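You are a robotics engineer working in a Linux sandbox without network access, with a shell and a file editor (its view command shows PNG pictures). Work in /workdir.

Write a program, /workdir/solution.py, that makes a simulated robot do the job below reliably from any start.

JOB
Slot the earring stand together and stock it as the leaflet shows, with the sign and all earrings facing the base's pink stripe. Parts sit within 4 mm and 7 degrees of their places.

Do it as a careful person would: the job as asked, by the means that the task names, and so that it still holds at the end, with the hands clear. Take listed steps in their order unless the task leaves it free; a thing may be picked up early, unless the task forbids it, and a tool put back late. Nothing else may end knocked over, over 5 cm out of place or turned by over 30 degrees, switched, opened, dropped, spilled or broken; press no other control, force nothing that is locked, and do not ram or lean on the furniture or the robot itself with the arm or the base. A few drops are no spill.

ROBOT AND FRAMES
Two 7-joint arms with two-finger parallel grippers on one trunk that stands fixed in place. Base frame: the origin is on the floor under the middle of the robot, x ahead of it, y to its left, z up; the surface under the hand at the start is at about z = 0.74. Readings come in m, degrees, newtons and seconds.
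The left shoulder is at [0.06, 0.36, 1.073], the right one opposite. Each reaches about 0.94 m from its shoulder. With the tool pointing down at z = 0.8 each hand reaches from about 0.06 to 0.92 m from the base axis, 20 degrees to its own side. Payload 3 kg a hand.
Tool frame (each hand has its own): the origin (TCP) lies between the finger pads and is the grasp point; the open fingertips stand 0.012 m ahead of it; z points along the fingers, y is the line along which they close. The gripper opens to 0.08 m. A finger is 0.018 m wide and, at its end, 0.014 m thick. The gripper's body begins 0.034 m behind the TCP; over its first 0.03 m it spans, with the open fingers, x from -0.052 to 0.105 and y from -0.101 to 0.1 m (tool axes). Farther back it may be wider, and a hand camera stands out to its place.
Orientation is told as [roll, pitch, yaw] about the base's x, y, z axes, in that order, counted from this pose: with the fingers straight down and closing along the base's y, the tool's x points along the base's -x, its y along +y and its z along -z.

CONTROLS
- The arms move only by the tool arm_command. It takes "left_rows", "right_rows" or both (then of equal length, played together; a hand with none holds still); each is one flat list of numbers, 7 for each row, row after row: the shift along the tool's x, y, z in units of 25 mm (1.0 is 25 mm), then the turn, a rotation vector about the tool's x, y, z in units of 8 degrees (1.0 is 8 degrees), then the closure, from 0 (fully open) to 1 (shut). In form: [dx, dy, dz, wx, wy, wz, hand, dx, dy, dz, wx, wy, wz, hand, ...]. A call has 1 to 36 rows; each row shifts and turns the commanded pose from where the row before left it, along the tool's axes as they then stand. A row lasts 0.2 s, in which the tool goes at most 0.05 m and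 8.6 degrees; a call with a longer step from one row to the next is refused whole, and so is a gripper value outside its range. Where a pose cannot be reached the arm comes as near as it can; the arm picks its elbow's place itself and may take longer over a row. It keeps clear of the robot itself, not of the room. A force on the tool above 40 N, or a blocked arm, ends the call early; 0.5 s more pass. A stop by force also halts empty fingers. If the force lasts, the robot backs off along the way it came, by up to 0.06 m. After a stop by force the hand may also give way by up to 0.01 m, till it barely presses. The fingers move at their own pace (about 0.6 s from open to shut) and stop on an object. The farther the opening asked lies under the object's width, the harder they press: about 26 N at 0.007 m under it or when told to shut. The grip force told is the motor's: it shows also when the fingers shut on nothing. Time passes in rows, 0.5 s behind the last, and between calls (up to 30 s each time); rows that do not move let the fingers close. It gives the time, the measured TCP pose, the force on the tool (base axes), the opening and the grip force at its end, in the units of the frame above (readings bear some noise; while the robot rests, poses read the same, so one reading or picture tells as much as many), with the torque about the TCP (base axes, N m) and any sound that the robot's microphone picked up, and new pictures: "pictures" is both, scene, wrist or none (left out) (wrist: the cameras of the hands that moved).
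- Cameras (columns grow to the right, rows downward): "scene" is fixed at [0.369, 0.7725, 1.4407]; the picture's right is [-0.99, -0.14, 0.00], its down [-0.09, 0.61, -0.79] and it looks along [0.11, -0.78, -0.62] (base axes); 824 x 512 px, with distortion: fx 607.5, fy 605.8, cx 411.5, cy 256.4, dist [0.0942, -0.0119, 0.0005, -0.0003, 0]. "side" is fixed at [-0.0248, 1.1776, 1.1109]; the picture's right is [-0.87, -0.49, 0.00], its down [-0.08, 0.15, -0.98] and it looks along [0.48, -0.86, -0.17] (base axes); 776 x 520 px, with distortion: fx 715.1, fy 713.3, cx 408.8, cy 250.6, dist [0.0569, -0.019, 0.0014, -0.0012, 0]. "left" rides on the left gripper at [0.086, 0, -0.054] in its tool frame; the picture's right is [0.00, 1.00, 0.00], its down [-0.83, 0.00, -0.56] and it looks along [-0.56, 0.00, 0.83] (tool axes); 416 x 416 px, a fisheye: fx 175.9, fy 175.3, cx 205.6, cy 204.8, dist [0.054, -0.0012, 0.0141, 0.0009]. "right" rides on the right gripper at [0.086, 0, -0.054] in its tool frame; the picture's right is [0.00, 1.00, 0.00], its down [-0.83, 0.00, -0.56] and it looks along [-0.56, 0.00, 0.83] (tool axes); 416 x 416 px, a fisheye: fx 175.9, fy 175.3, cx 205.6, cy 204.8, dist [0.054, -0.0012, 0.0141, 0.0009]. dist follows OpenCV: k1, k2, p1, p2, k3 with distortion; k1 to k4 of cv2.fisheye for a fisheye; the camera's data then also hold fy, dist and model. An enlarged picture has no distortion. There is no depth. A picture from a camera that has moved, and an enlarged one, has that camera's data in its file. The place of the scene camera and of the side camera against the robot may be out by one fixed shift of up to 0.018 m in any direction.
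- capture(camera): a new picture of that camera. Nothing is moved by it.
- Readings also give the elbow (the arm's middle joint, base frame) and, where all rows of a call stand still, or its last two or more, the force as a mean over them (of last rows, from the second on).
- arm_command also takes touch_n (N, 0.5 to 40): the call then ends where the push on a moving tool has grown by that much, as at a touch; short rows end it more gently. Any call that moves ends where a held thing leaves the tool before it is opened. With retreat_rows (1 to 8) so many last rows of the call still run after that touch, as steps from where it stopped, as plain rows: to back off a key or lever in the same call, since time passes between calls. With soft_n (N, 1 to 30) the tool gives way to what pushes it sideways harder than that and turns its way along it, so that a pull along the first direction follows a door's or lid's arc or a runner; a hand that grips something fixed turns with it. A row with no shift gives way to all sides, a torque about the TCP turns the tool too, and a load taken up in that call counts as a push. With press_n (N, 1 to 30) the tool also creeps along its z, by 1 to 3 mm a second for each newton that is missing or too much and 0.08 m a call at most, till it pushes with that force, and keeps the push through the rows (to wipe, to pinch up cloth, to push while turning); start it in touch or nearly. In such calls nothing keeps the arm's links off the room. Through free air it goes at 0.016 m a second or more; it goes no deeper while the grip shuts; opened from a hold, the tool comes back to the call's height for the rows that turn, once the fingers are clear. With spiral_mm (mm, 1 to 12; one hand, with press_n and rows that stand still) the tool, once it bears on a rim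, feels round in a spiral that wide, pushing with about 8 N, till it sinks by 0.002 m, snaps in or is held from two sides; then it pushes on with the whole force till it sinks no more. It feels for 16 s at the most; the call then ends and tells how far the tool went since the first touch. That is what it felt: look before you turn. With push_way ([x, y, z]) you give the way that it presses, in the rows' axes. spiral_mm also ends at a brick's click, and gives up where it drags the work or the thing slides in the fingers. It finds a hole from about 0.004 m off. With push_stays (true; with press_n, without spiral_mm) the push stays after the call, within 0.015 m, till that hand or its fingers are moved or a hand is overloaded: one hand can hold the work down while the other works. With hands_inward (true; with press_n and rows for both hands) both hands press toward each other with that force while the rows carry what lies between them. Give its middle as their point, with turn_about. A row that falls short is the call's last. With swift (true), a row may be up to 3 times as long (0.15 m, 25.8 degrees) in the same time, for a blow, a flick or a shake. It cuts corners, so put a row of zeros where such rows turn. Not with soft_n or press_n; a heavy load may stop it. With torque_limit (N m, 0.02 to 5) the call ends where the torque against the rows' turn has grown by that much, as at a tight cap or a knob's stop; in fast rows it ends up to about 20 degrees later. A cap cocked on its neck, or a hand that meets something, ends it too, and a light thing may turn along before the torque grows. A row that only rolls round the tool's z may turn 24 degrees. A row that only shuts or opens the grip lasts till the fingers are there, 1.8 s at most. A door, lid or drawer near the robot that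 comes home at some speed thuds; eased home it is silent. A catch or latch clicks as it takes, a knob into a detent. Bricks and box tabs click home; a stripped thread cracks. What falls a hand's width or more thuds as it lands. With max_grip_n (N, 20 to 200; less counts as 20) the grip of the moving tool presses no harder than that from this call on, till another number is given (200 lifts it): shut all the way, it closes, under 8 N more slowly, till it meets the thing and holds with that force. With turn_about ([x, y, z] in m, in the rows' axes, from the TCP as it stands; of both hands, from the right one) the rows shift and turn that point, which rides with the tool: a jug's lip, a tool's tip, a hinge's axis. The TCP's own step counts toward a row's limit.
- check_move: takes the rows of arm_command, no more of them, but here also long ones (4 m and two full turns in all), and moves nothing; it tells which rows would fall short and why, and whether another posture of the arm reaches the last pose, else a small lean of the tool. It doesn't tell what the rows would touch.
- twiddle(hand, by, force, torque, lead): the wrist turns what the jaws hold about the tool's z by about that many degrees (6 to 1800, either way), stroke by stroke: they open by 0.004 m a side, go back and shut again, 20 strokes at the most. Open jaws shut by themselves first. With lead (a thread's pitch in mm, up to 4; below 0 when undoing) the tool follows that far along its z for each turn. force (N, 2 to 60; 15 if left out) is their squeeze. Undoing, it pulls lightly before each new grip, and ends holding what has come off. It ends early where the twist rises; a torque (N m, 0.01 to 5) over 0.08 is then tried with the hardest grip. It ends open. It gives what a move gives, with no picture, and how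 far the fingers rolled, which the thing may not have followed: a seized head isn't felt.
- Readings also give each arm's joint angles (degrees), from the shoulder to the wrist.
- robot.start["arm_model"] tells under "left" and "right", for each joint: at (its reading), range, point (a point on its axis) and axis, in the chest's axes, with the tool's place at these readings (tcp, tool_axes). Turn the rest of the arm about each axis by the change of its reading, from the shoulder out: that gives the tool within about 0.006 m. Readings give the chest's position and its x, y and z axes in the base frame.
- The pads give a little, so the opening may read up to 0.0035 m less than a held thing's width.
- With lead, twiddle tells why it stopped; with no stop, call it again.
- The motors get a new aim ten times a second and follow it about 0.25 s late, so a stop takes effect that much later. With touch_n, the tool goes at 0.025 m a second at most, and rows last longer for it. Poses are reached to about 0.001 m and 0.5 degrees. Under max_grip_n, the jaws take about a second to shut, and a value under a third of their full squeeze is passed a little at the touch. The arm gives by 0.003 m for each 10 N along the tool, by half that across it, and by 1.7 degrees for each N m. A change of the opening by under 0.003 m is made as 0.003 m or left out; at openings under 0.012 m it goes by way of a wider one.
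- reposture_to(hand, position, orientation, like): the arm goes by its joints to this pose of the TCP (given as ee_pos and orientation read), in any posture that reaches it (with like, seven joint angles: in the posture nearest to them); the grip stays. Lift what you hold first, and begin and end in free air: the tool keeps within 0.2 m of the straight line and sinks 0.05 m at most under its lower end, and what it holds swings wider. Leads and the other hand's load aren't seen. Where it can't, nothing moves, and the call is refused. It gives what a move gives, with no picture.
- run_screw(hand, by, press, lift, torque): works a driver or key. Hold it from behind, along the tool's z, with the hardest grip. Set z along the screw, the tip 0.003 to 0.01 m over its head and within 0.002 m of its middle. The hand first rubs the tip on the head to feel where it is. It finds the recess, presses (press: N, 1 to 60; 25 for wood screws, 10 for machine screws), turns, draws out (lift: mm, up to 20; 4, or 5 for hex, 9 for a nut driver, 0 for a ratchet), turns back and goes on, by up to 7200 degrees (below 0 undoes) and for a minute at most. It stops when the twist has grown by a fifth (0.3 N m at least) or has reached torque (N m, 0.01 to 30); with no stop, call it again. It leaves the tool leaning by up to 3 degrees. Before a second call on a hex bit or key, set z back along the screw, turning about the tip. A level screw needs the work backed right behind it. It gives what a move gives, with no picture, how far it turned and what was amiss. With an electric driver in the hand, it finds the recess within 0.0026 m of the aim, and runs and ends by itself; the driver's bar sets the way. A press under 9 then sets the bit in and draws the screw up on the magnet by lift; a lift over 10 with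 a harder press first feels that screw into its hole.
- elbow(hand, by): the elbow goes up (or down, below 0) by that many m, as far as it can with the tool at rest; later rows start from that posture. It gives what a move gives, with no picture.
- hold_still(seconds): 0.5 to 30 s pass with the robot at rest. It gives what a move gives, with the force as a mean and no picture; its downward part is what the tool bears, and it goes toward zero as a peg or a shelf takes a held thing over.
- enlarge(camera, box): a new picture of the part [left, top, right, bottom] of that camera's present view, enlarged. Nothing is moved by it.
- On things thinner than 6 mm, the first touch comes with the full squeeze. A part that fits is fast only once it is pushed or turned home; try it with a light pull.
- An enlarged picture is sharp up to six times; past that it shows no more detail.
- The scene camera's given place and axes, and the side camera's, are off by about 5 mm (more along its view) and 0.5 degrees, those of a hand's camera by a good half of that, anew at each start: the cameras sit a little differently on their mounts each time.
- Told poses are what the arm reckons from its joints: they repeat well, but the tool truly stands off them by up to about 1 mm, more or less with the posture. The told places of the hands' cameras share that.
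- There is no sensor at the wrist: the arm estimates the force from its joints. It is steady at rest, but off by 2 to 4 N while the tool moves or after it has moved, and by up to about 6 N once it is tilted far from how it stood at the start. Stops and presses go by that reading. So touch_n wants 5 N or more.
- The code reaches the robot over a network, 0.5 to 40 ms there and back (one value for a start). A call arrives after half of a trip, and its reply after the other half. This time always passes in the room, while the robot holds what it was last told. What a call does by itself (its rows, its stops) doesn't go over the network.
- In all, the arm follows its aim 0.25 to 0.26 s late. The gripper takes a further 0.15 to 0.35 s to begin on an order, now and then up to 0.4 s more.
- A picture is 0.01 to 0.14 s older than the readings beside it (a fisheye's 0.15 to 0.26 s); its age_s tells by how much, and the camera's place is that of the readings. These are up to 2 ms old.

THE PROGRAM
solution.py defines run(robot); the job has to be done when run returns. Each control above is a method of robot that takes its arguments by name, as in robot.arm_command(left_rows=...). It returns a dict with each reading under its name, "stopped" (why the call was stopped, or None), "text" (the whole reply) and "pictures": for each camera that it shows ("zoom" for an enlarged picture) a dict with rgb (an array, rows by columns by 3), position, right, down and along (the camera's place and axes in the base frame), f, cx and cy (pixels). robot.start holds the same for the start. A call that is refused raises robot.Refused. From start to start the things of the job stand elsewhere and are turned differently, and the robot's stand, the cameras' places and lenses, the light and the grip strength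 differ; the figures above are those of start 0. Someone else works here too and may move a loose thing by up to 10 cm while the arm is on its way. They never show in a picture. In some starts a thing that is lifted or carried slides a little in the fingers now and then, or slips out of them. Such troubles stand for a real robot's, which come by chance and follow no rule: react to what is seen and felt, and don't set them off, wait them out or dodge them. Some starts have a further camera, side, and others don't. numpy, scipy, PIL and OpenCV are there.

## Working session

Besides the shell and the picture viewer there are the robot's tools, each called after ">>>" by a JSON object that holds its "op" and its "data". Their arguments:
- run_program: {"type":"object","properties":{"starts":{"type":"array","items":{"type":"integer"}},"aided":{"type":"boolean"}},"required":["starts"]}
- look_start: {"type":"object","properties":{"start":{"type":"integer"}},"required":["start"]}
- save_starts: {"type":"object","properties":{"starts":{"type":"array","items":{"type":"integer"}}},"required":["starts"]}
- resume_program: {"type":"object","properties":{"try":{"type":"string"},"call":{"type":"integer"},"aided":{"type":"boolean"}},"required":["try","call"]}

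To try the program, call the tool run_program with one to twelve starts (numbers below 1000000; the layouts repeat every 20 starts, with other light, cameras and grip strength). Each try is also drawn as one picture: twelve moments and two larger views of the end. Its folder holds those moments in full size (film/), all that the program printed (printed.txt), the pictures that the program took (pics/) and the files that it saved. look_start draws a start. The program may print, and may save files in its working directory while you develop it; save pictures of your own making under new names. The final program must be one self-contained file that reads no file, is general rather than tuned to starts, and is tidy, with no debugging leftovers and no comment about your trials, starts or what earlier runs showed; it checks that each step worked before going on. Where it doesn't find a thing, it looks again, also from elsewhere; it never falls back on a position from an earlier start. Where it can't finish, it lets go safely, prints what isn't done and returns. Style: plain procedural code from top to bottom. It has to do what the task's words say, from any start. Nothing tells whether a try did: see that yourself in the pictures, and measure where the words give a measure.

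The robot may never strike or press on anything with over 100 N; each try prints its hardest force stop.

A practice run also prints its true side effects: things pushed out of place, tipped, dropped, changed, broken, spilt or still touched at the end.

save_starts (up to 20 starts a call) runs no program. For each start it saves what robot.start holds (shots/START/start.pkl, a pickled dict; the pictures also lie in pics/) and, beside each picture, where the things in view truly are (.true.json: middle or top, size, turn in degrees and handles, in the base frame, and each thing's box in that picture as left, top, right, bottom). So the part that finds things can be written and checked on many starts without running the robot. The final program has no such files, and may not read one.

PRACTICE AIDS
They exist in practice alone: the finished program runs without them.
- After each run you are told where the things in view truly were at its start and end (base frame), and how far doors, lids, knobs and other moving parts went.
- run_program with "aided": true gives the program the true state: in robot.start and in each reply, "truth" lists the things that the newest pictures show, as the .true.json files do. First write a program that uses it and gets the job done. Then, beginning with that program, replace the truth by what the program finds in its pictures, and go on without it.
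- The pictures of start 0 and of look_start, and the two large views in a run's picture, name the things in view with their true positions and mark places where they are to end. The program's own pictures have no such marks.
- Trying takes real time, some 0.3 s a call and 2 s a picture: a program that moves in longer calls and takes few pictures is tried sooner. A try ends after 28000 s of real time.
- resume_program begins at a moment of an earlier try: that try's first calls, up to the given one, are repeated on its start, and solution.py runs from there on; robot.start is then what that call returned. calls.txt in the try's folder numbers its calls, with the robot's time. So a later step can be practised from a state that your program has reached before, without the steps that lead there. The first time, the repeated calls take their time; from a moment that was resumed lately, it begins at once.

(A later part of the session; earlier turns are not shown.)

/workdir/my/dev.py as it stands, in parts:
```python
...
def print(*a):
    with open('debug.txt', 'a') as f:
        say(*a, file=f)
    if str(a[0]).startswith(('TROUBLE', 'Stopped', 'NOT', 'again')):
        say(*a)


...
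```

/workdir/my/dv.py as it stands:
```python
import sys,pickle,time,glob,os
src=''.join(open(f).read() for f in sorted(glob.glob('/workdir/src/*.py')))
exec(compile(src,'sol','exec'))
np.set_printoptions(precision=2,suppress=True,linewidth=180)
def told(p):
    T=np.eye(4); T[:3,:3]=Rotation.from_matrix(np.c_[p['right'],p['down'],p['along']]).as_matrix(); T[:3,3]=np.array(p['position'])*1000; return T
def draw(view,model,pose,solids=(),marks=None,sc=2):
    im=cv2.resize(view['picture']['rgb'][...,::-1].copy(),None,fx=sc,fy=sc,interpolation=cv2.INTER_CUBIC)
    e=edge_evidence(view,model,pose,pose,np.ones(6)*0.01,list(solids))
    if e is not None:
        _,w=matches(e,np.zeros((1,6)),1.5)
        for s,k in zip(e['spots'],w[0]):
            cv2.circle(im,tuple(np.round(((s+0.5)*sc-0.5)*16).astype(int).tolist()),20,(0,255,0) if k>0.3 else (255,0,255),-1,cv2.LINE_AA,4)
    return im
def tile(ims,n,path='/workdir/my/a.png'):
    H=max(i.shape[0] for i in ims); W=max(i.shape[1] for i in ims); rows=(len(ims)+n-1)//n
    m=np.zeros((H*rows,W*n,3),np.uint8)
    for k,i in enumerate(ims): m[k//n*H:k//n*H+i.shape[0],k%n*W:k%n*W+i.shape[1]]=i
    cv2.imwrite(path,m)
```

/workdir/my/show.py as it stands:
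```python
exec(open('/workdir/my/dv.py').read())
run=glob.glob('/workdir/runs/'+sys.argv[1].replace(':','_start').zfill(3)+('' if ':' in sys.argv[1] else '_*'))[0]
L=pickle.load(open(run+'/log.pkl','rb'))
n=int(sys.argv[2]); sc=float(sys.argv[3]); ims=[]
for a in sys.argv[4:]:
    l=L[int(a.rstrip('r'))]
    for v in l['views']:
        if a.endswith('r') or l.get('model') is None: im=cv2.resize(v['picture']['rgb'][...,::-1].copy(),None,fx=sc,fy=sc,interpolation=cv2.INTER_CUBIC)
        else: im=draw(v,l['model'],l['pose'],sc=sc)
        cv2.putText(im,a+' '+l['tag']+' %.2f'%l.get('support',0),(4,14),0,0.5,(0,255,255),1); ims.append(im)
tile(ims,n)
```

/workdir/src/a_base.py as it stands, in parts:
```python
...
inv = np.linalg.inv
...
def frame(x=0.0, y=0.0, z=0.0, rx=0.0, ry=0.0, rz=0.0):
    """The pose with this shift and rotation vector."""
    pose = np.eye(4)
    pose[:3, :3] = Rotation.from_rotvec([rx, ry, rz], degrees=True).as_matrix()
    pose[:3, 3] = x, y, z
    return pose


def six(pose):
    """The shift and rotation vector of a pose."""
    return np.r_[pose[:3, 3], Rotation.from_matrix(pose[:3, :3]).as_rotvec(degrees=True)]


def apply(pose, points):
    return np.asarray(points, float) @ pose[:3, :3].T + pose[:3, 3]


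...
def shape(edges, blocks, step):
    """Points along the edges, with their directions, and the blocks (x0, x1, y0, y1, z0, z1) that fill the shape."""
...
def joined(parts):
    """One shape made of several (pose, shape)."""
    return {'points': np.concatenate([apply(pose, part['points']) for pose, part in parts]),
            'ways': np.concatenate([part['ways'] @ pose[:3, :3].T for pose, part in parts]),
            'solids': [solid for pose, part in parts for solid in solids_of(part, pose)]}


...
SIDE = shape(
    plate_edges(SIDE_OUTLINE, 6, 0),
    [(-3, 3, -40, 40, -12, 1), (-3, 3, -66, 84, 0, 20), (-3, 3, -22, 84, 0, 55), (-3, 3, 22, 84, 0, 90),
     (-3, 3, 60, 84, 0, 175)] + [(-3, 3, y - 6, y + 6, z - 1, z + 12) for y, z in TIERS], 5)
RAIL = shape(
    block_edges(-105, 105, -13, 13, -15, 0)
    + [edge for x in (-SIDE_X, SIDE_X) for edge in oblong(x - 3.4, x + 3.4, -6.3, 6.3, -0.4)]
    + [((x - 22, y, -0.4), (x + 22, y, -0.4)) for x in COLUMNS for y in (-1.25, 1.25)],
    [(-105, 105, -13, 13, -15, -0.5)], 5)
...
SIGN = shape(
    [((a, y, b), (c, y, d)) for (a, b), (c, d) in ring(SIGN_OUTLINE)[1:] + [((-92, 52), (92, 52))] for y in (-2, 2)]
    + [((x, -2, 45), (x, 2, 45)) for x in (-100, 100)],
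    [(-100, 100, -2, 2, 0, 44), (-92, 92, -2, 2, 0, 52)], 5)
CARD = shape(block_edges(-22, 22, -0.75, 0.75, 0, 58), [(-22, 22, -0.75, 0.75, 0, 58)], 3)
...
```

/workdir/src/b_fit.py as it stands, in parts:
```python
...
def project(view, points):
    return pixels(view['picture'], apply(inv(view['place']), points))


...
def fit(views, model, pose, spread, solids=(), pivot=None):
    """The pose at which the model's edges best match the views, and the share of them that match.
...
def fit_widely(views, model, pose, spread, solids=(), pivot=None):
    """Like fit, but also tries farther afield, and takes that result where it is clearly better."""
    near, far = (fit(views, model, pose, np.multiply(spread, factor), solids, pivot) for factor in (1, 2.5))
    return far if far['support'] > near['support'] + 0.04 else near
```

```bash
cd /workdir && sed -n 178,190p runs/016_start44/debug.txt; python3 my/show.py 016:44 4 1.0 119r 120r 123r 129r 132r 135r 141r 148r; python3 - <<'E'
import pickle
L=pickle.load(open('/workdir/runs/016_start44/log.pkl','rb'))
print(L[120]['views'][0]['picture']['rgb'].shape, L[120]['views'][0]['picture']['f'], {k:v for k,v in L[120]['views'][0]['picture'].items() if k!='rgb'})
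E
```

```text
  108 take 0.86 [-0.21  1.31 -0.2  -2.01 -0.11 -0.05]
gap 1.3 [-0.42  0.21  0.09 -0.1   0.   -0.13] [0.1, 0.9, 0.8]
  109 far 0.91 [ 0.5   0.   -0.46 -0.   -0.04 -0.  ]
  110 own 0.72 0.77 [-1.17 -0.08  0.29  0.03  0.08  0.93]
  111 own 0.48 0.61 [ 1.12  0.04  0.03 -0.12 -0.05 -0.44]
SLID?
  112 far 0.94 [ 0.53 -0.   -0.3  -0.   -0.04 -0.  ]
  113 own 0.65 0.81 [-0.38 -0.47  0.13 -0.07 -0.01  1.08]
  114 own 0.46 0.91 [ 0.54  0.14  0.59 -0.09 -0.04 -0.46]
  115 stand 0.76 [-0.53  0.74 -0.42  0.04  0.   -0.03]
  116 rail 0.86 [ 0.11 -0.24  0.03 -0.01 -0.    0.01]
lean 17.0 settled [ 0.23  0.33 -0.1   0.02  0.11  0.17] [-0.6, -0.2, -0.3]
down False 2.6 [-0.6   0.16  2.04  0.02  0.08  0.07] [-0.7, 1.1, 5.3] 529.6
(416, 416, 3) 97.0 {'position': array([ 0.5627, -0.0116,  0.9466]), 'right': array([ 0.1533,  0.9445, -0.2905]), 'down': array([0.849 , 0.0246, 0.5278]), 'along': array([ 0.5056, -0.3276, -0.7981]), 'f': 97.0, 'cx': 207.8, 'cy': 207.8, 'age_s': 0.185}
```

View /workdir/my/a.png

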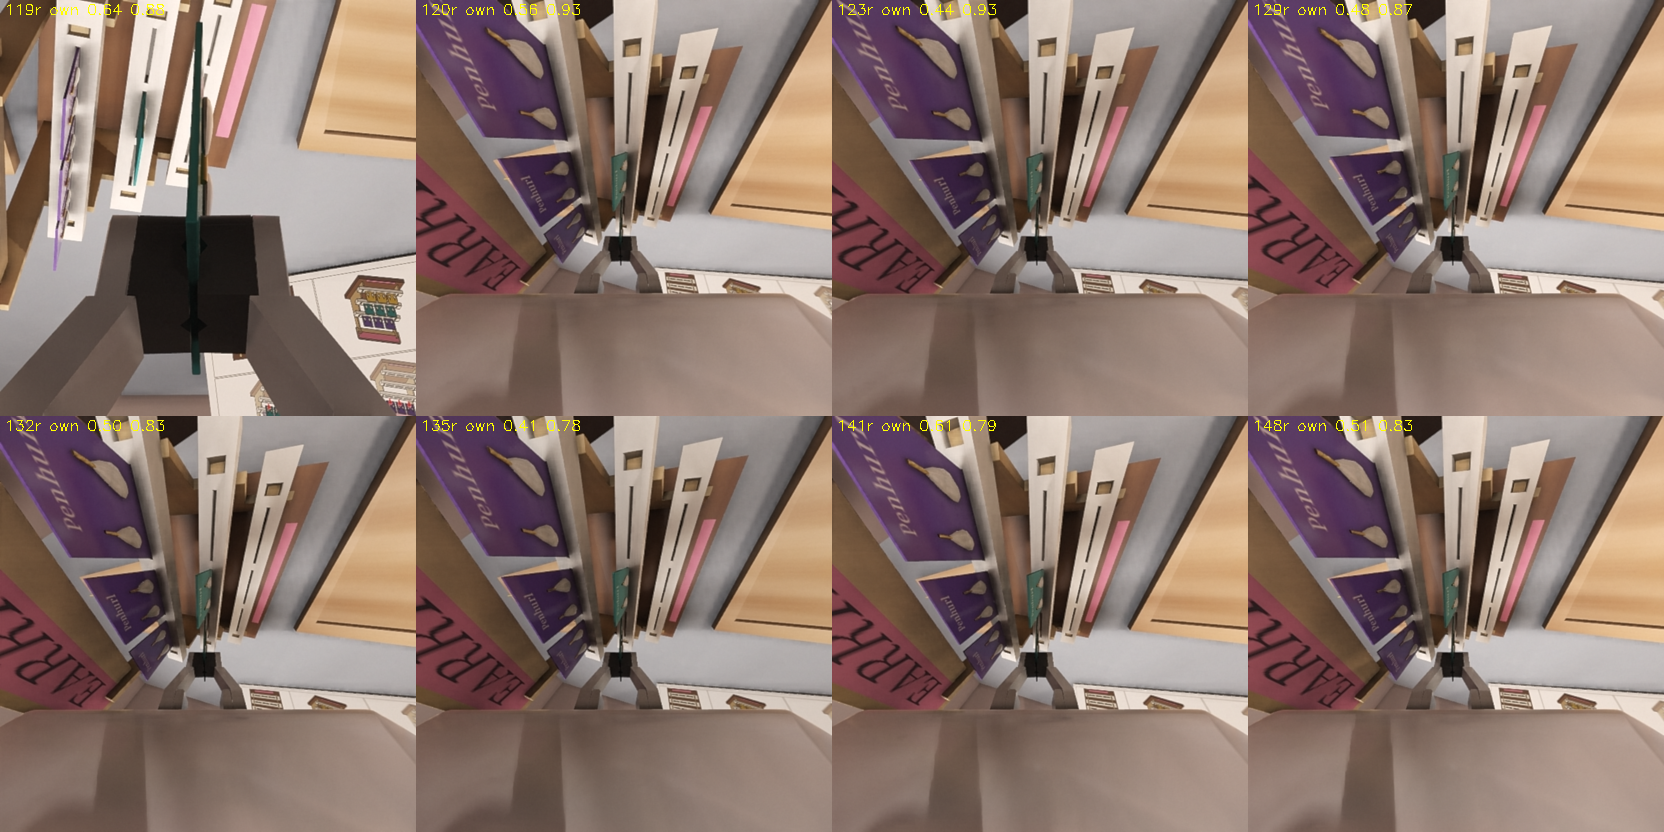

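```bash
cd /workdir && python3 my/show.py 016:44 3 1.5 109r 26r 40r 47r 61r 118; grep " far " runs/016_start47/debug.txt | cut -c1-70; grep " far " runs/016_start44/debug.txt | head -12| cut -c1-70
```

```text
  26 far 0.75 [ 0.92  0.   -0.28 -0.   -0.1   0.  ]
  33 far 0.75 [ 0.45 -0.   -0.69  0.   -0.11 -0.  ]
  40 far 0.73 [-2.44 -0.   -0.15 -0.    0.06 -0.  ]
  47 far 0.73 [-2.07 -0.    2.11 -0.    0.12 -0.  ]
  54 far 0.62 [-1.46 -0.   -5.2   0.    0.09 -0.  ]
  61 far 0.72 [-1.79  0.   -0.22 -0.   -0.02 -0.  ]
  68 far 0.91 [ 1.32 -0.   -0.93 -0.    0.03  0.  ]
  71 far 0.95 [ 1.42  0.    4.63  0.   -0.68 -0.  ]
  82 far 0.89 [ 1.52 -0.   -0.29  0.   -0.1   0.  ]
  90 far 0.94 [ 1.1   0.   -0.75 -0.   -0.03  0.  ]
  98 far 0.92 [ 1.32  0.   -0.8  -0.   -0.18 -0.  ]
  101 far 0.94 [ 1.1   0.    2.2  -0.    0.12 -0.  ]
  109 far 0.95 [ 0.98  0.   -0.76 -0.   -0.04 -0.  ]
  117 far 0.93 [ 1.14  0.   -0.43  0.    0.08 -0.  ]
  125 far 0.88 [ 1.56 -0.    2.77  0.   -0.24 -0.  ]
  133 far 0.86 [ 0.97 -0.   -0.69 -0.    0.   -0.  ]
  141 far 0.93 [ 1.14  0.   -0.25 -0.   -0.02 -0.  ]
  26 far 0.7 [ 0.66  0.   -1.91 -0.    0.19  0.  ]
  33 far 0.75 [ 0.92 -0.   -2.36 -0.    0.13 -0.  ]
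  40 far 0.73 [-0.64  0.    0.29  0.   -0.14  0.  ]
  47 far 0.69 [-0.11 -0.    0.05 -0.   -0.16  0.  ]
  54 far 0.74 [-0.39  0.    0.12  0.   -0.12 -0.  ]
  61 far 0.79 [ 0.52  0.    0.23 -0.   -0.05  0.  ]
  68 far 0.92 [ 0.33  0.    0.04  0.    0.05 -0.  ]
  71 far 0.95 [ 0.7   0.   -0.21 -0.   -0.04 -0.  ]
  79 far 0.92 [ 0.88 -0.   -0.34 -0.   -0.02 -0.  ]
  82 far 0.96 [ 0.76  0.   -0.66 -0.   -0.02 -0.  ]
  85 far 0.96 [ 0.64 -0.   -0.34 -0.   -0.06  0.  ]
  93 far 0.91 [ 0.89  0.   -0.36 -0.    0.04 -0.  ]
```

View /workdir/my/a.png

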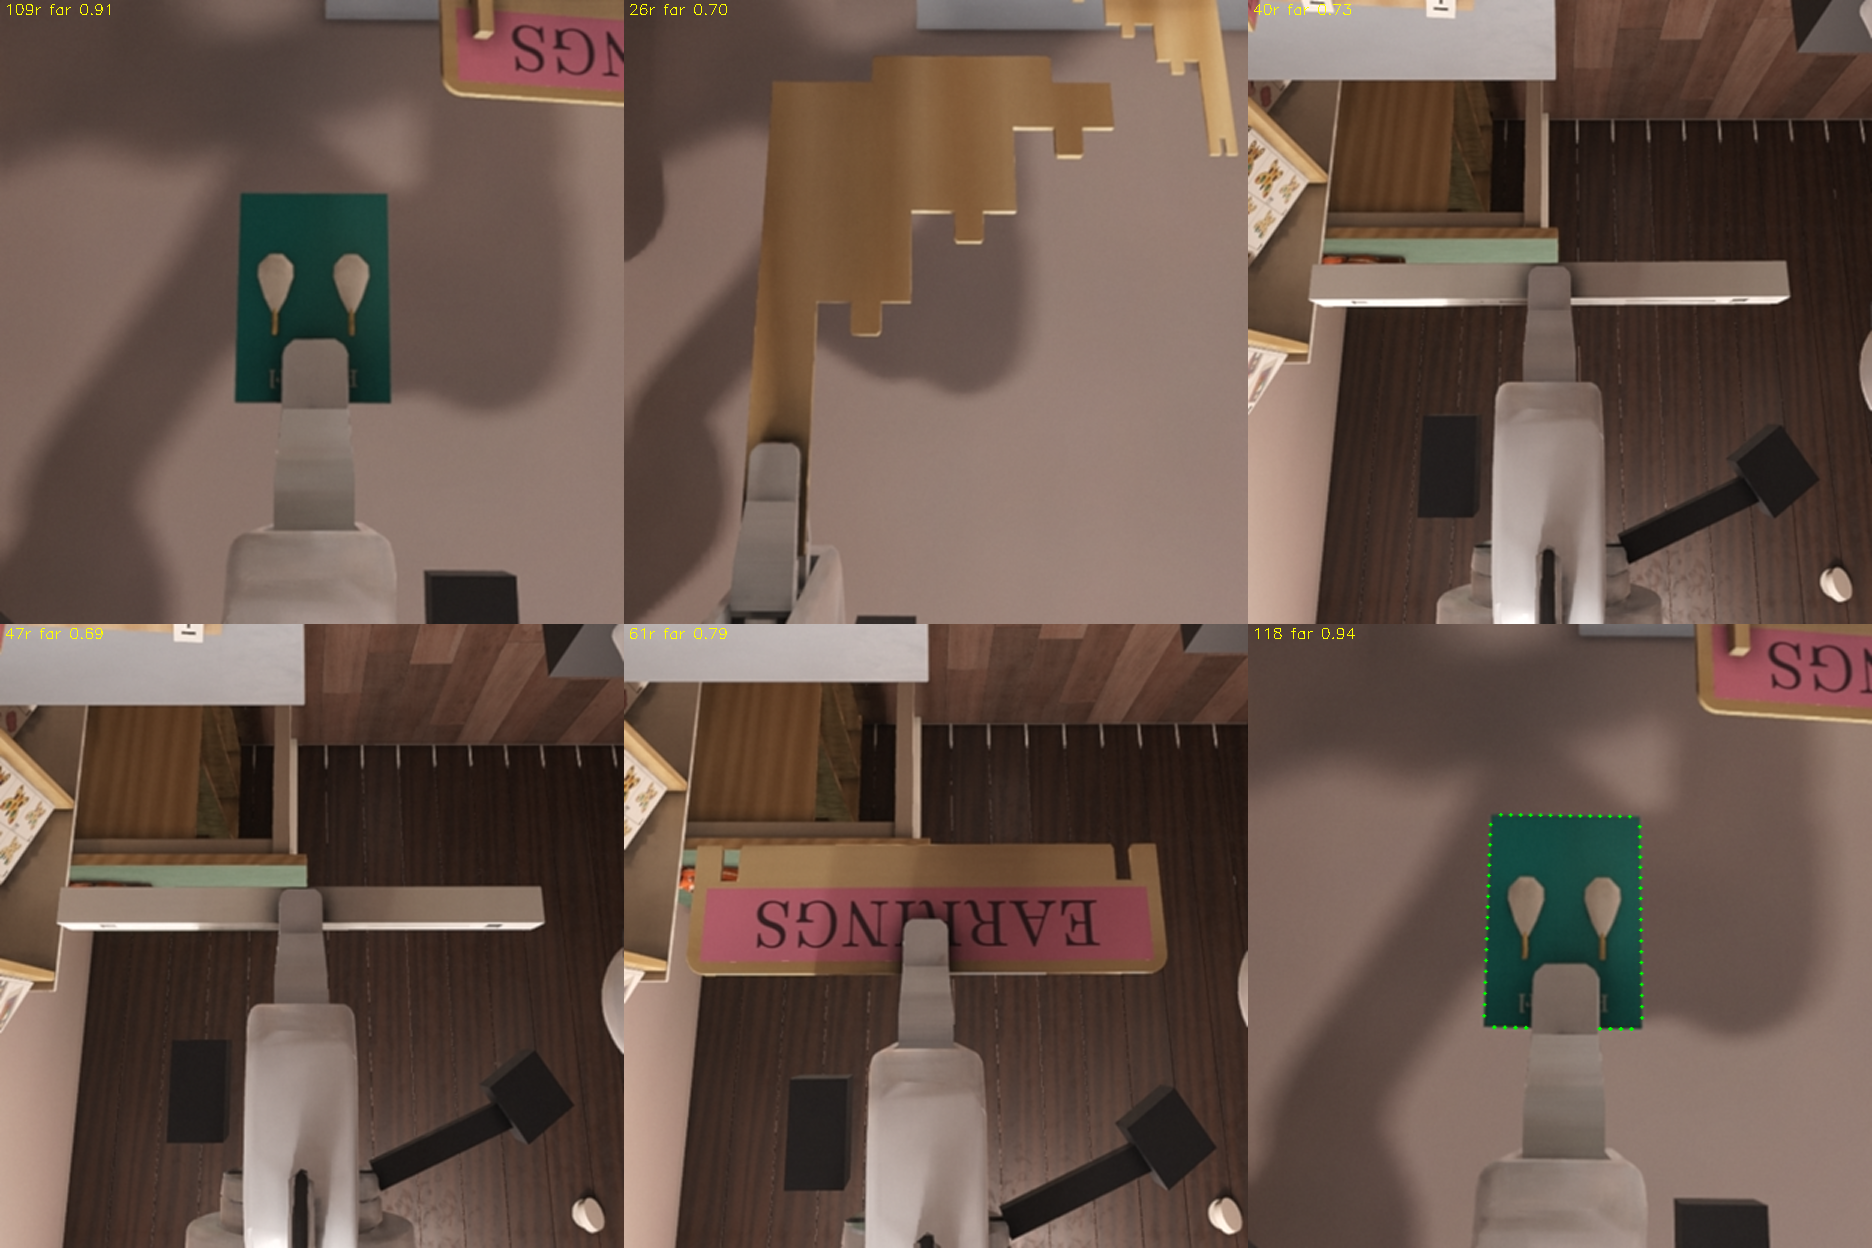

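```bash
cd /workdir && cat > my/f1.py <<'E'
exec(open('/workdir/my/dv.py').read())
def finger(half):
    y=half+7
    return shape([((x,y,-7),(x,y,8)) for x in (-8.8,8.8)]+[((-5,y,12),(5,y,12))]+[((x*9.3,y+4,-12),(x*10.4,y+14,-31)) for x in (-1,1)],[(0,0.1,0,0.1,-50,-49)],1.5)
import itertools
for run in sys.argv[1:]:
    L=pickle.load(open(glob.glob('runs/'+run.replace(':','_start'))[0]+'/log.pkl','rb'))
    print(run)
    for i,l in enumerate(L):
        if l['tag']!='far': continue
        v=l['views'][0]; T=l['pivot']
        th={0:1.5}.get(0)
        n=len(l['model']['points']); th={len(CARD['points']):1.5,len(SIDE['points']):6,len(RAIL['points']):26,len(SIGN['points']):4}[n]
        s=np.sign(apply(inv(T),v['place'][:3,3])[1])
        F=joined([(frame(rz=0 if s>0 else 180),finger(th/2))])
        f=fit([{**v,'solids':[]}],F,T,(1.5,0,1.5,0,0.05,0))
        b=six(inv(T)@f['pose']); c=six(inv(T)@l['pose']@inv(l['prior'])@T)
        print('  ',i,th,'%.2f'%f['support'],b[[0,2]],'part',c[[0,2,4]],'net',(c-b)[[0,2]])
E
python3 my/f1.py 016:47 016:43 | cut -c1-110
```

```text
016:47
   26 6 0.50 [ 0.82 -0.28] part [ 0.92 -0.28 -0.1 ] net [0.1 0. ]
   33 6 0.47 [ 0.57 -0.82] part [ 0.45 -0.69 -0.11] net [-0.13  0.12]
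   40 26 0.53 [-1.8   1.54] part [-2.44 -0.15  0.06] net [-0.64 -1.69]
   47 26 0.67 [-1.94  4.46] part [-2.07  2.11  0.12] net [-0.13 -2.35]
   54 26 0.52 [-1.57  1.76] part [-1.46 -5.2   0.09] net [ 0.11 -6.96]
   61 4 0.57 [-1.67  1.62] part [-1.79 -0.22 -0.02] net [-0.12 -1.84]
   68 1.5 0.35 [1.13 0.37] part [ 1.32 -0.93  0.03] net [ 0.19 -1.31]
   71 1.5 0.39 [1.24 0.43] part [ 1.42  4.63 -0.68] net [0.18 4.2 ]
   82 1.5 0.41 [0.56 0.52] part [ 1.52 -0.29 -0.1 ] net [ 0.96 -0.8 ]
   90 1.5 0.39 [1.12 0.28] part [ 1.1  -0.75 -0.03] net [-0.02 -1.02]
   98 1.5 0.37 [1.16 0.02] part [ 1.32 -0.8  -0.18] net [ 0.16 -0.82]
   101 1.5 0.42 [1.26 0.2 ] part [1.1  2.2  0.12] net [-0.16  2.  ]
   109 1.5 0.42 [1.08 0.24] part [ 0.98 -0.76 -0.04] net [-0.1 -1. ]
   117 1.5 0.38 [1.02 0.35] part [ 1.14 -0.43  0.08] net [ 0.11 -0.78]
   125 1.5 0.42 [1.27 0.23] part [ 1.56  2.77 -0.24] net [0.28 2.54]
   133 1.5 0.40 [1.09 0.4 ] part [ 0.97 -0.69  0.  ] net [-0.12 -1.09]
   141 1.5 0.35 [1.4  0.48] part [ 1.14 -0.25 -0.02] net [-0.25 -0.74]
016:43
   26 6 0.50 [-3.31 -0.66] part [ 0.6  -2.07 -0.04] net [ 3.91 -1.41]
   33 6 0.54 [ 0.9  -0.51] part [ 0.73 -1.44 -0.03] net [-0.18 -0.93]
   40 26 0.55 [-0.56  3.01] part [-0.27 -0.19  0.05] net [ 0.3 -3.2]
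   47 26 0.51 [0.37 1.7 ] part [-0.07 -0.97  0.44] net [-0.44 -2.66]
   50 26 0.51 [0.26 1.8 ] part [-0.02  1.71 -0.01] net [-0.28 -0.09]
   55 26 0.75 [-0.05  4.88] part [ 0.18  2.87 -0.02] net [ 0.23 -2.01]
   62 26 0.52 [-0.72  1.8 ] part [-0.25  3.83  0.07] net [0.47 2.03]
   69 4 0.51 [0.34 1.56] part [ 0.11 -0.5  -0.01] net [-0.23 -2.06]
   76 1.5 0.37 [-0.96 -0.13] part [ 0.13 -1.09 -0.12] net [ 1.1  -0.97]
   84 1.5 0.35 [-0.63  0.04] part [ 0.17 -0.85 -0.16] net [ 0.81 -0.89]
   92 1.5 0.41 [0.5  0.01] part [ 0.4  -1.25 -0.02] net [-0.09 -1.26]
   100 1.5 0.34 [0.07 0.02] part [-0.09 -1.18 -0.28] net [-0.16 -1.2 ]
   108 1.5 0.35 [0.22 0.22] part [ 0.27 -0.82 -0.14] net [ 0.05 -1.05]
   111 1.5 0.33 [-0.07  0.  ] part [ 0.01  3.02 -0.02] net [0.08 3.01]
   114 1.5 0.31 [-0.13 -0.16] part [-0.07 -1.1   0.06] net [ 0.06 -0.94]
   122 1.5 0.36 [0.19 0.23] part [ 0.13 -1.01 -0.06] net [-0.07 -1.24]
   130 1.5 0.38 [-0.88  0.  ] part [ 0.05 -0.85 -0.01] net [ 0.94 -0.85]
   138 1.5 0.38 [-0.22  0.12] part [-0.78 -1.21 -0.14] net [-0.56 -1.33]
   141 1.5 0.35 [0.28 0.09] part [ 0.5  -0.87 -0.25] net [ 0.22 -0.96]
   149 1.5 0.39 [ 0.07 -0.11] part [ 0.24 -1.38 -0.17] net [ 0.17 -1.26]
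```

```bash
cd /workdir && cat > my/f2.py <<'E'
exec(open('/workdir/my/dv.py').read())
ims=[]
for run,i,th in (('016_start44',109,1.5),('016_start47',68,1.5),('016_start47',54,26),('016_start44',61,4)):
    l=pickle.load(open('runs/'+run+'/log.pkl','rb'))[i]
    v=l['views'][0]; T=l['pivot']
    s=np.sign(apply(inv(T),v['place'][:3,3])[1])
    xs=np.arange(-20,20,1/11); zs=np.arange(-40,22,1/11)
    g=np.stack(np.meshgrid(xs,[s*(th/2+7)],zs),-1)[0].transpose(1,0,2)
    sp=project(v,apply(T,g)).astype(np.float32)
    im=cv2.remap(v['picture']['rgb'][...,::-1].copy(),sp[...,0],sp[...,1],cv2.INTER_CUBIC)
    for x in range(-20,20,5):
        for z in range(-40,22,5): cv2.circle(im,(int((x+20)*11),int((z+40)*11)),3 if x==0 and z==0 else 1,(0,0,255),-1)
    ims.append(im)
tile(ims,4)
E
python3 my/f2.py
```

```text
(no output)
```

View /workdir/my/a.png

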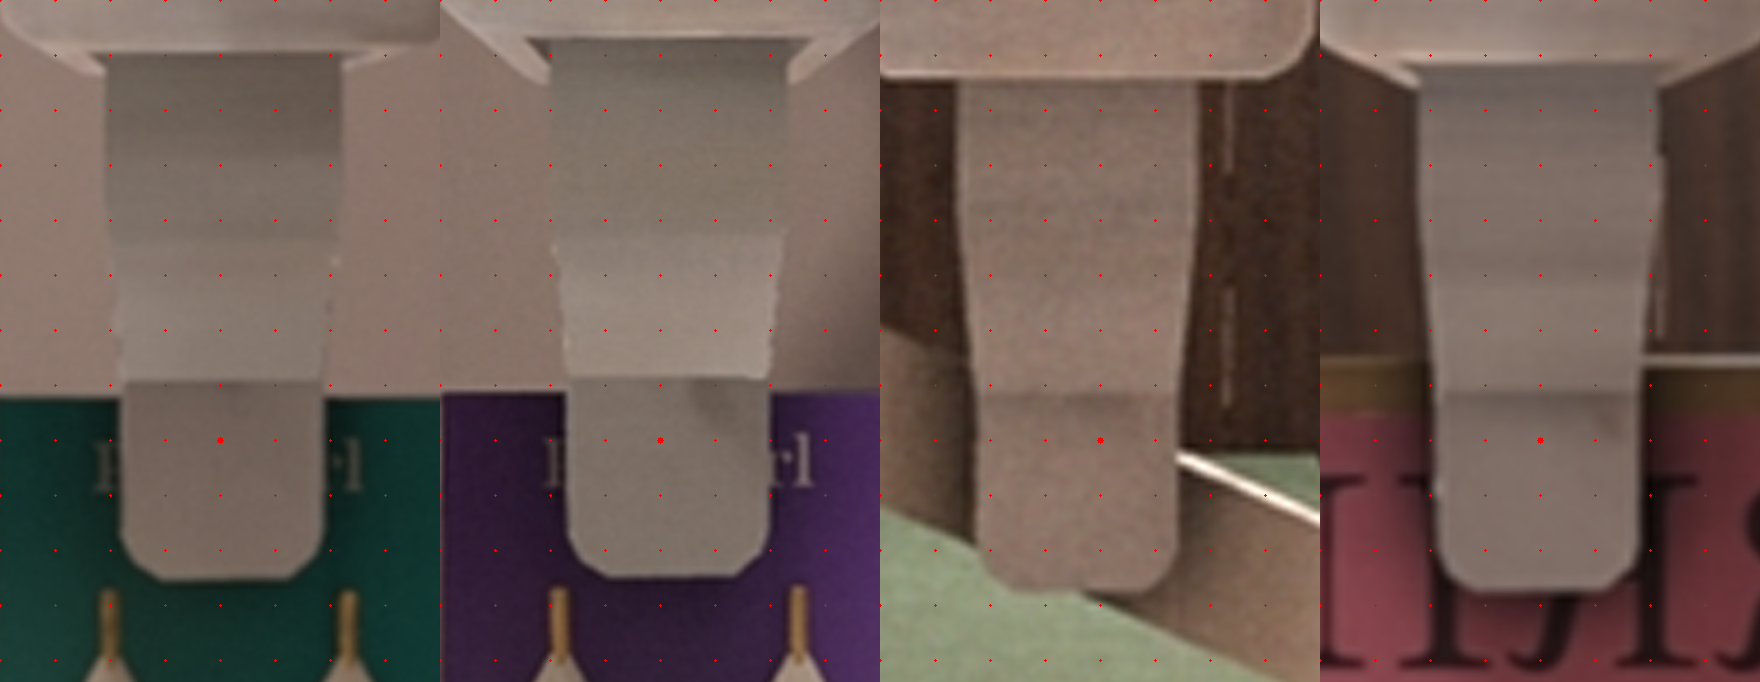

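```bash
cd /workdir && cat > my/f3.py <<'E'
exec(open('/workdir/my/dv.py').read())
def finger(half):
    return shape([((x,half+10,-5),(x,half+10,9)) for x in (-9,9)]+[((-5,half+7,13),(5,half+7,13))]*2+[((x*9.1,half+14,-6),(x*10.4,half+24,-22)) for x in (-1,1)],[(0,0.1,0,0.1,-50,-49)],1.5)
TH={len(CARD['points']):1.5,len(SIDE['points']):6,len(RAIL['points']):26,len(SIGN['points']):4}
for run in sys.argv[1:]:
    L=pickle.load(open(glob.glob('runs/'+run.replace(':','_start'))[0]+'/log.pkl','rb'))
    print(run); h0=None
    for i,l in enumerate(L):
        if l['tag']=='take': h0=None
        if l['tag']!='far': continue
        v=l['views'][0]; T=l['pivot']; model=l['model']
        if h0 is None: h0=inv(T)@l['prior']
        else: continue
        th=TH[len(model['points'])]
        s=np.sign(apply(inv(T),v['place'][:3,3])[1])
        F=joined([(frame(rz=0 if s>0 else 180),finger(th/2))])
        f=fit([{**v,'solids':[]}],F,T,(1.5,0,1.5,0,0,0))
        b=six(inv(T)@f['pose']); c=six(inv(T)@l['pose']@inv(h0))
        o=L[i+1]['views'][0]; pose=o['tool']@h0
        if th==26:
            a=fit_widely([o],model,pose,(0.7,0.4,2,0.1,0.8,0.1),pivot=o['tool']); y=a
        else:
            y=fit([o],model,pose,(0,0.4,0,0.1,0,0.1),pivot=o['tool'])
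            across=abs(model['ways']@h0[1,:3])>0.9
            ends={**model,'points':model['points'][across].repeat(3,0),'ways':model['ways'][across].repeat(3,0)}
            a=fit_widely([o],ends,y['pose'],(0.3,0,2,0,0.1,0),pivot=o['tool'])
        d=six(inv(o['tool'])@a['pose']@inv(h0))
        print('  %3d %4s fin %.2f net %5.1f %5.1f %5.1f | own %.2f %.2f  %5.1f %5.1f %5.1f y %4.1f'%(i,th,f['support'],*(c-b)[[0,2,4]],y['support'],a['support'],*d[[0,2,4]],d[1]))
E
python3 my/f3.py 016:47 016:43 016:56 015:22 016:51
```

```text
016:47
   26    6 fin 0.60 net  -0.1   1.0  -0.1 | own 0.87 0.70   -0.3  -0.2  -0.1 y  0.1
   33    6 fin 0.53 net  -0.3   1.1  -0.1 | own 0.87 0.77   -0.4  -0.2  -0.1 y  0.1
   40   26 fin 0.97 net  -0.1  -2.0   0.1 | own 0.72 0.72   -0.0  -0.5  -0.1 y  0.0
   47   26 fin 0.96 net  -0.1   0.9   0.1 | own 0.71 0.71   -0.1   1.9  -0.0 y  0.0
   54   26 fin 0.90 net   0.6  -6.0   0.1 | own 0.76 0.76    0.4  -4.1   0.1 y  0.1
   61    4 fin 0.95 net   0.4  -0.9  -0.0 | own 0.84 0.00   -0.0  -0.0  -0.0 y -0.1
   68  1.5 fin 0.71 net   0.7  -0.3   0.0 | own 0.73 0.93    0.2  -0.4  -0.1 y  0.1
   82  1.5 fin 0.74 net   0.5   0.2  -0.1 | own 0.74 0.95    0.0  -0.0  -0.2 y  0.0
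   90  1.5 fin 0.79 net   0.4  -0.0  -0.0 | own 0.71 0.94   -0.2  -0.2   0.1 y  0.0
   98  1.5 fin 0.72 net   0.6   0.2  -0.2 | own 0.78 0.91   -0.1  -0.1   0.1 y -0.1
  109  1.5 fin 0.74 net   0.4  -0.0  -0.0 | own 0.71 0.95   -0.0  -0.2  -0.1 y -0.1
  117  1.5 fin 0.72 net   0.6   0.2   0.1 | own 0.72 0.94   -0.0   0.1   0.1 y -0.1
  125  1.5 fin 0.74 net   0.7   3.5  -0.2 | own 0.68 0.97    0.1   3.4   0.1 y  0.1
  133  1.5 fin 0.78 net   0.3  -0.1   0.0 | own 0.67 0.96   -0.3  -0.3   0.1 y -0.1
  141  1.5 fin 0.73 net   0.2   0.3  -0.0 | own 0.69 0.97   -0.4  -0.0   0.1 y -0.0
016:43
   26    6 fin 0.59 net   1.2  -4.0  -0.0 | own 0.90 0.89    0.1  -1.4   0.0 y -0.0
   33    6 fin 0.57 net   0.7   0.1  -0.0 | own 0.84 0.60   -0.1  -0.8  -0.0 y -0.1
   40   26 fin 0.92 net   0.0  -0.7   0.0 | own 0.82 0.82   -0.1  -0.6  -0.2 y  0.2
   47   26 fin 0.93 net   0.1  -1.7   0.4 | own 0.59 0.59    0.0  -0.5   0.3 y  0.3
   62   26 fin 0.91 net  -0.0   3.0   0.1 | own 0.77 0.77   -0.3   3.7  -0.1 y  0.0
   69    4 fin 0.94 net   0.3  -1.1  -0.0 | own 0.79 0.99    0.1  -1.1   0.0 y  0.1
   76  1.5 fin 0.63 net   0.6   0.0  -0.1 | own 0.72 0.96    0.1  -0.0  -0.3 y  0.0
   84  1.5 fin 0.63 net   0.5   0.1  -0.2 | own 0.70 0.92   -0.4   0.0   0.1 y  0.2
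   92  1.5 fin 0.71 net   0.5  -0.3  -0.0 | own 0.75 0.95    0.1  -0.3  -0.2 y  0.0
  100  1.5 fin 0.58 net   0.3  -0.2  -0.3 | own 0.71 0.94   -0.4  -0.3   0.1 y  0.0
  108  1.5 fin 0.55 net   0.7  -0.1  -0.1 | own 0.73 0.92   -0.2  -0.0   0.1 y -0.0
  122  1.5 fin 0.64 net   0.5  -0.2  -0.1 | own 0.72 0.94   -0.2  -0.2   0.1 y  0.2
  130  1.5 fin 0.59 net   0.6   0.2  -0.0 | own 0.76 0.97   -0.2   0.2   0.1 y  0.0
  138  1.5 fin 0.57 net  -0.0  -0.3  -0.1 | own 0.71 0.95   -0.8  -0.3   0.0 y -0.0
  149  1.5 fin 0.63 net   0.5  -0.3  -0.2 | own 0.54 0.96   -0.3  -0.3   0.1 y -0.0
016:56
   26    6 fin 0.68 net   0.9  -0.2   0.0 | own 0.87 0.59   -0.5  -1.7  -0.1 y  0.1
   33    6 fin 0.63 net   0.5   0.5   0.1 | own 0.85 0.54   -0.5  -0.7  -0.0 y  0.3
   46   26 fin 0.89 net  -0.5  -0.9  -0.1 | own 0.77 0.77   -0.4  -0.1  -0.1 y  0.2
   53   26 fin 0.90 net  -0.4  -0.4  -0.1 | own 0.79 0.79   -0.3  -0.2  -0.2 y  0.0
   60   26 fin 0.74 net  -1.5  -0.9   0.1 | own 0.63 0.63   -0.7  -0.3  -0.3 y  0.1
   67    4 fin 0.79 net  -0.1   0.2   0.1 | own 0.61 0.18   -0.1  -5.4   0.0 y  0.2
   74  1.5 fin 0.51 net   1.0  -0.7   0.2 | own 0.67 0.70   -0.1  -0.2   0.3 y  0.1
   88  1.5 fin 0.55 net   0.9  -0.6   0.3 | own 0.65 0.76   -0.2  -0.1   0.3 y  0.1
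   96  1.5 fin 0.52 net   0.8  -0.8   0.3 | own 0.61 0.66   -0.3  -0.4   0.2 y  0.2
  104  1.5 fin 0.54 net   0.5  -0.3   0.2 | own 0.65 0.78   -0.4   0.2   0.2 y  0.1
  112  1.5 fin 0.58 net   0.9  -0.9   0.3 | own 0.64 0.71    0.3  -1.0   0.0 y  0.2
  126  1.5 fin 0.56 net   1.0  -0.8   0.3 | own 0.65 0.79    0.5  -1.1   0.1 y  0.3
  134  1.5 fin 0.63 net   1.2  -0.9   0.3 | own 0.66 0.90    0.1  -0.5   0.4 y  0.3
  142  1.5 fin 0.58 net   0.7  -0.6   0.1 | own 0.65 0.75   -0.4  -0.1   0.3 y  0.3
  165  1.5 fin 0.51 net   0.8  -0.7   0.3 | own 0.63 0.86   -0.2  -0.3   0.3 y  0.3
015:22
   50    6 fin 0.60 net   0.7   0.8  -0.1 | own 0.81 0.54    0.1  -0.4  -0.0 y  0.6
   57    6 fin 0.58 net   0.4   1.0  -0.2 | own 0.80 0.55    0.0  -0.3  -0.1 y  0.3
   64   26 fin 0.89 net   0.5  -2.1  -0.1 | own 0.88 0.88    0.1   0.1   0.1 y  0.1
   71   26 fin 0.89 net   0.3  -1.0   0.1 | own 0.89 0.89   -0.3   1.0   0.3 y  0.1
   78   26 fin 0.88 net   0.7  -0.8  -0.0 | own 0.88 0.88    0.3   0.2   0.1 y -0.0
   85    4 fin 0.86 net   0.5  -2.1   0.0 | own 0.85 0.98    0.1  -0.9   0.0 y -0.1
   92  1.5 fin 0.75 net   1.2  -0.1  -0.2 | own 0.59 0.83    0.5  -0.2  -0.2 y  0.3
  106  1.5 fin 0.78 net   0.8  -0.2   0.0 | own 0.55 0.76    0.2  -0.3  -0.1 y  0.1
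  114  1.5 fin 0.79 net   1.1  -0.2  -0.0 | own 0.60 0.73    0.4  -0.3  -0.1 y  0.0
  128  1.5 fin 0.77 net   0.9   0.4  -0.1 | own 0.60 0.76   -0.0   0.1   0.1 y -0.1
  151  1.5 fin 0.83 net   0.7  -0.2  -0.1 | own 0.56 0.81    0.0  -0.2  -0.1 y -0.2
  168  1.5 fin 0.80 net   0.8  -0.4   0.0 | own 0.58 0.76    0.2  -0.3  -0.2 y -0.1
  179  1.5 fin 0.76 net   0.9   3.4  -0.5 | own 0.53 0.88    0.0   3.3  -0.1 y -0.0
  190  1.5 fin 0.80 net   1.1   0.5  -0.1 | own 0.55 0.88    0.2   0.2   0.2 y -0.0
  198  1.5 fin 0.82 net   0.8  -0.5  -0.1 | own 0.54 0.88    0.2  -0.6  -0.1 y -0.1
016:51
   26    6 fin 0.55 net  -0.1   0.6   0.1 | own 0.85 0.62   -0.2  -0.5  -0.1 y -0.3
   33    6 fin 0.72 net   0.1  -0.2  -0.0 | own 0.87 0.60    0.2  -1.1  -0.1 y -0.1
   40   26 fin 0.77 net   0.4   0.8   4.7 | own 0.55 0.55   -0.6   1.7   4.7 y -0.1
```

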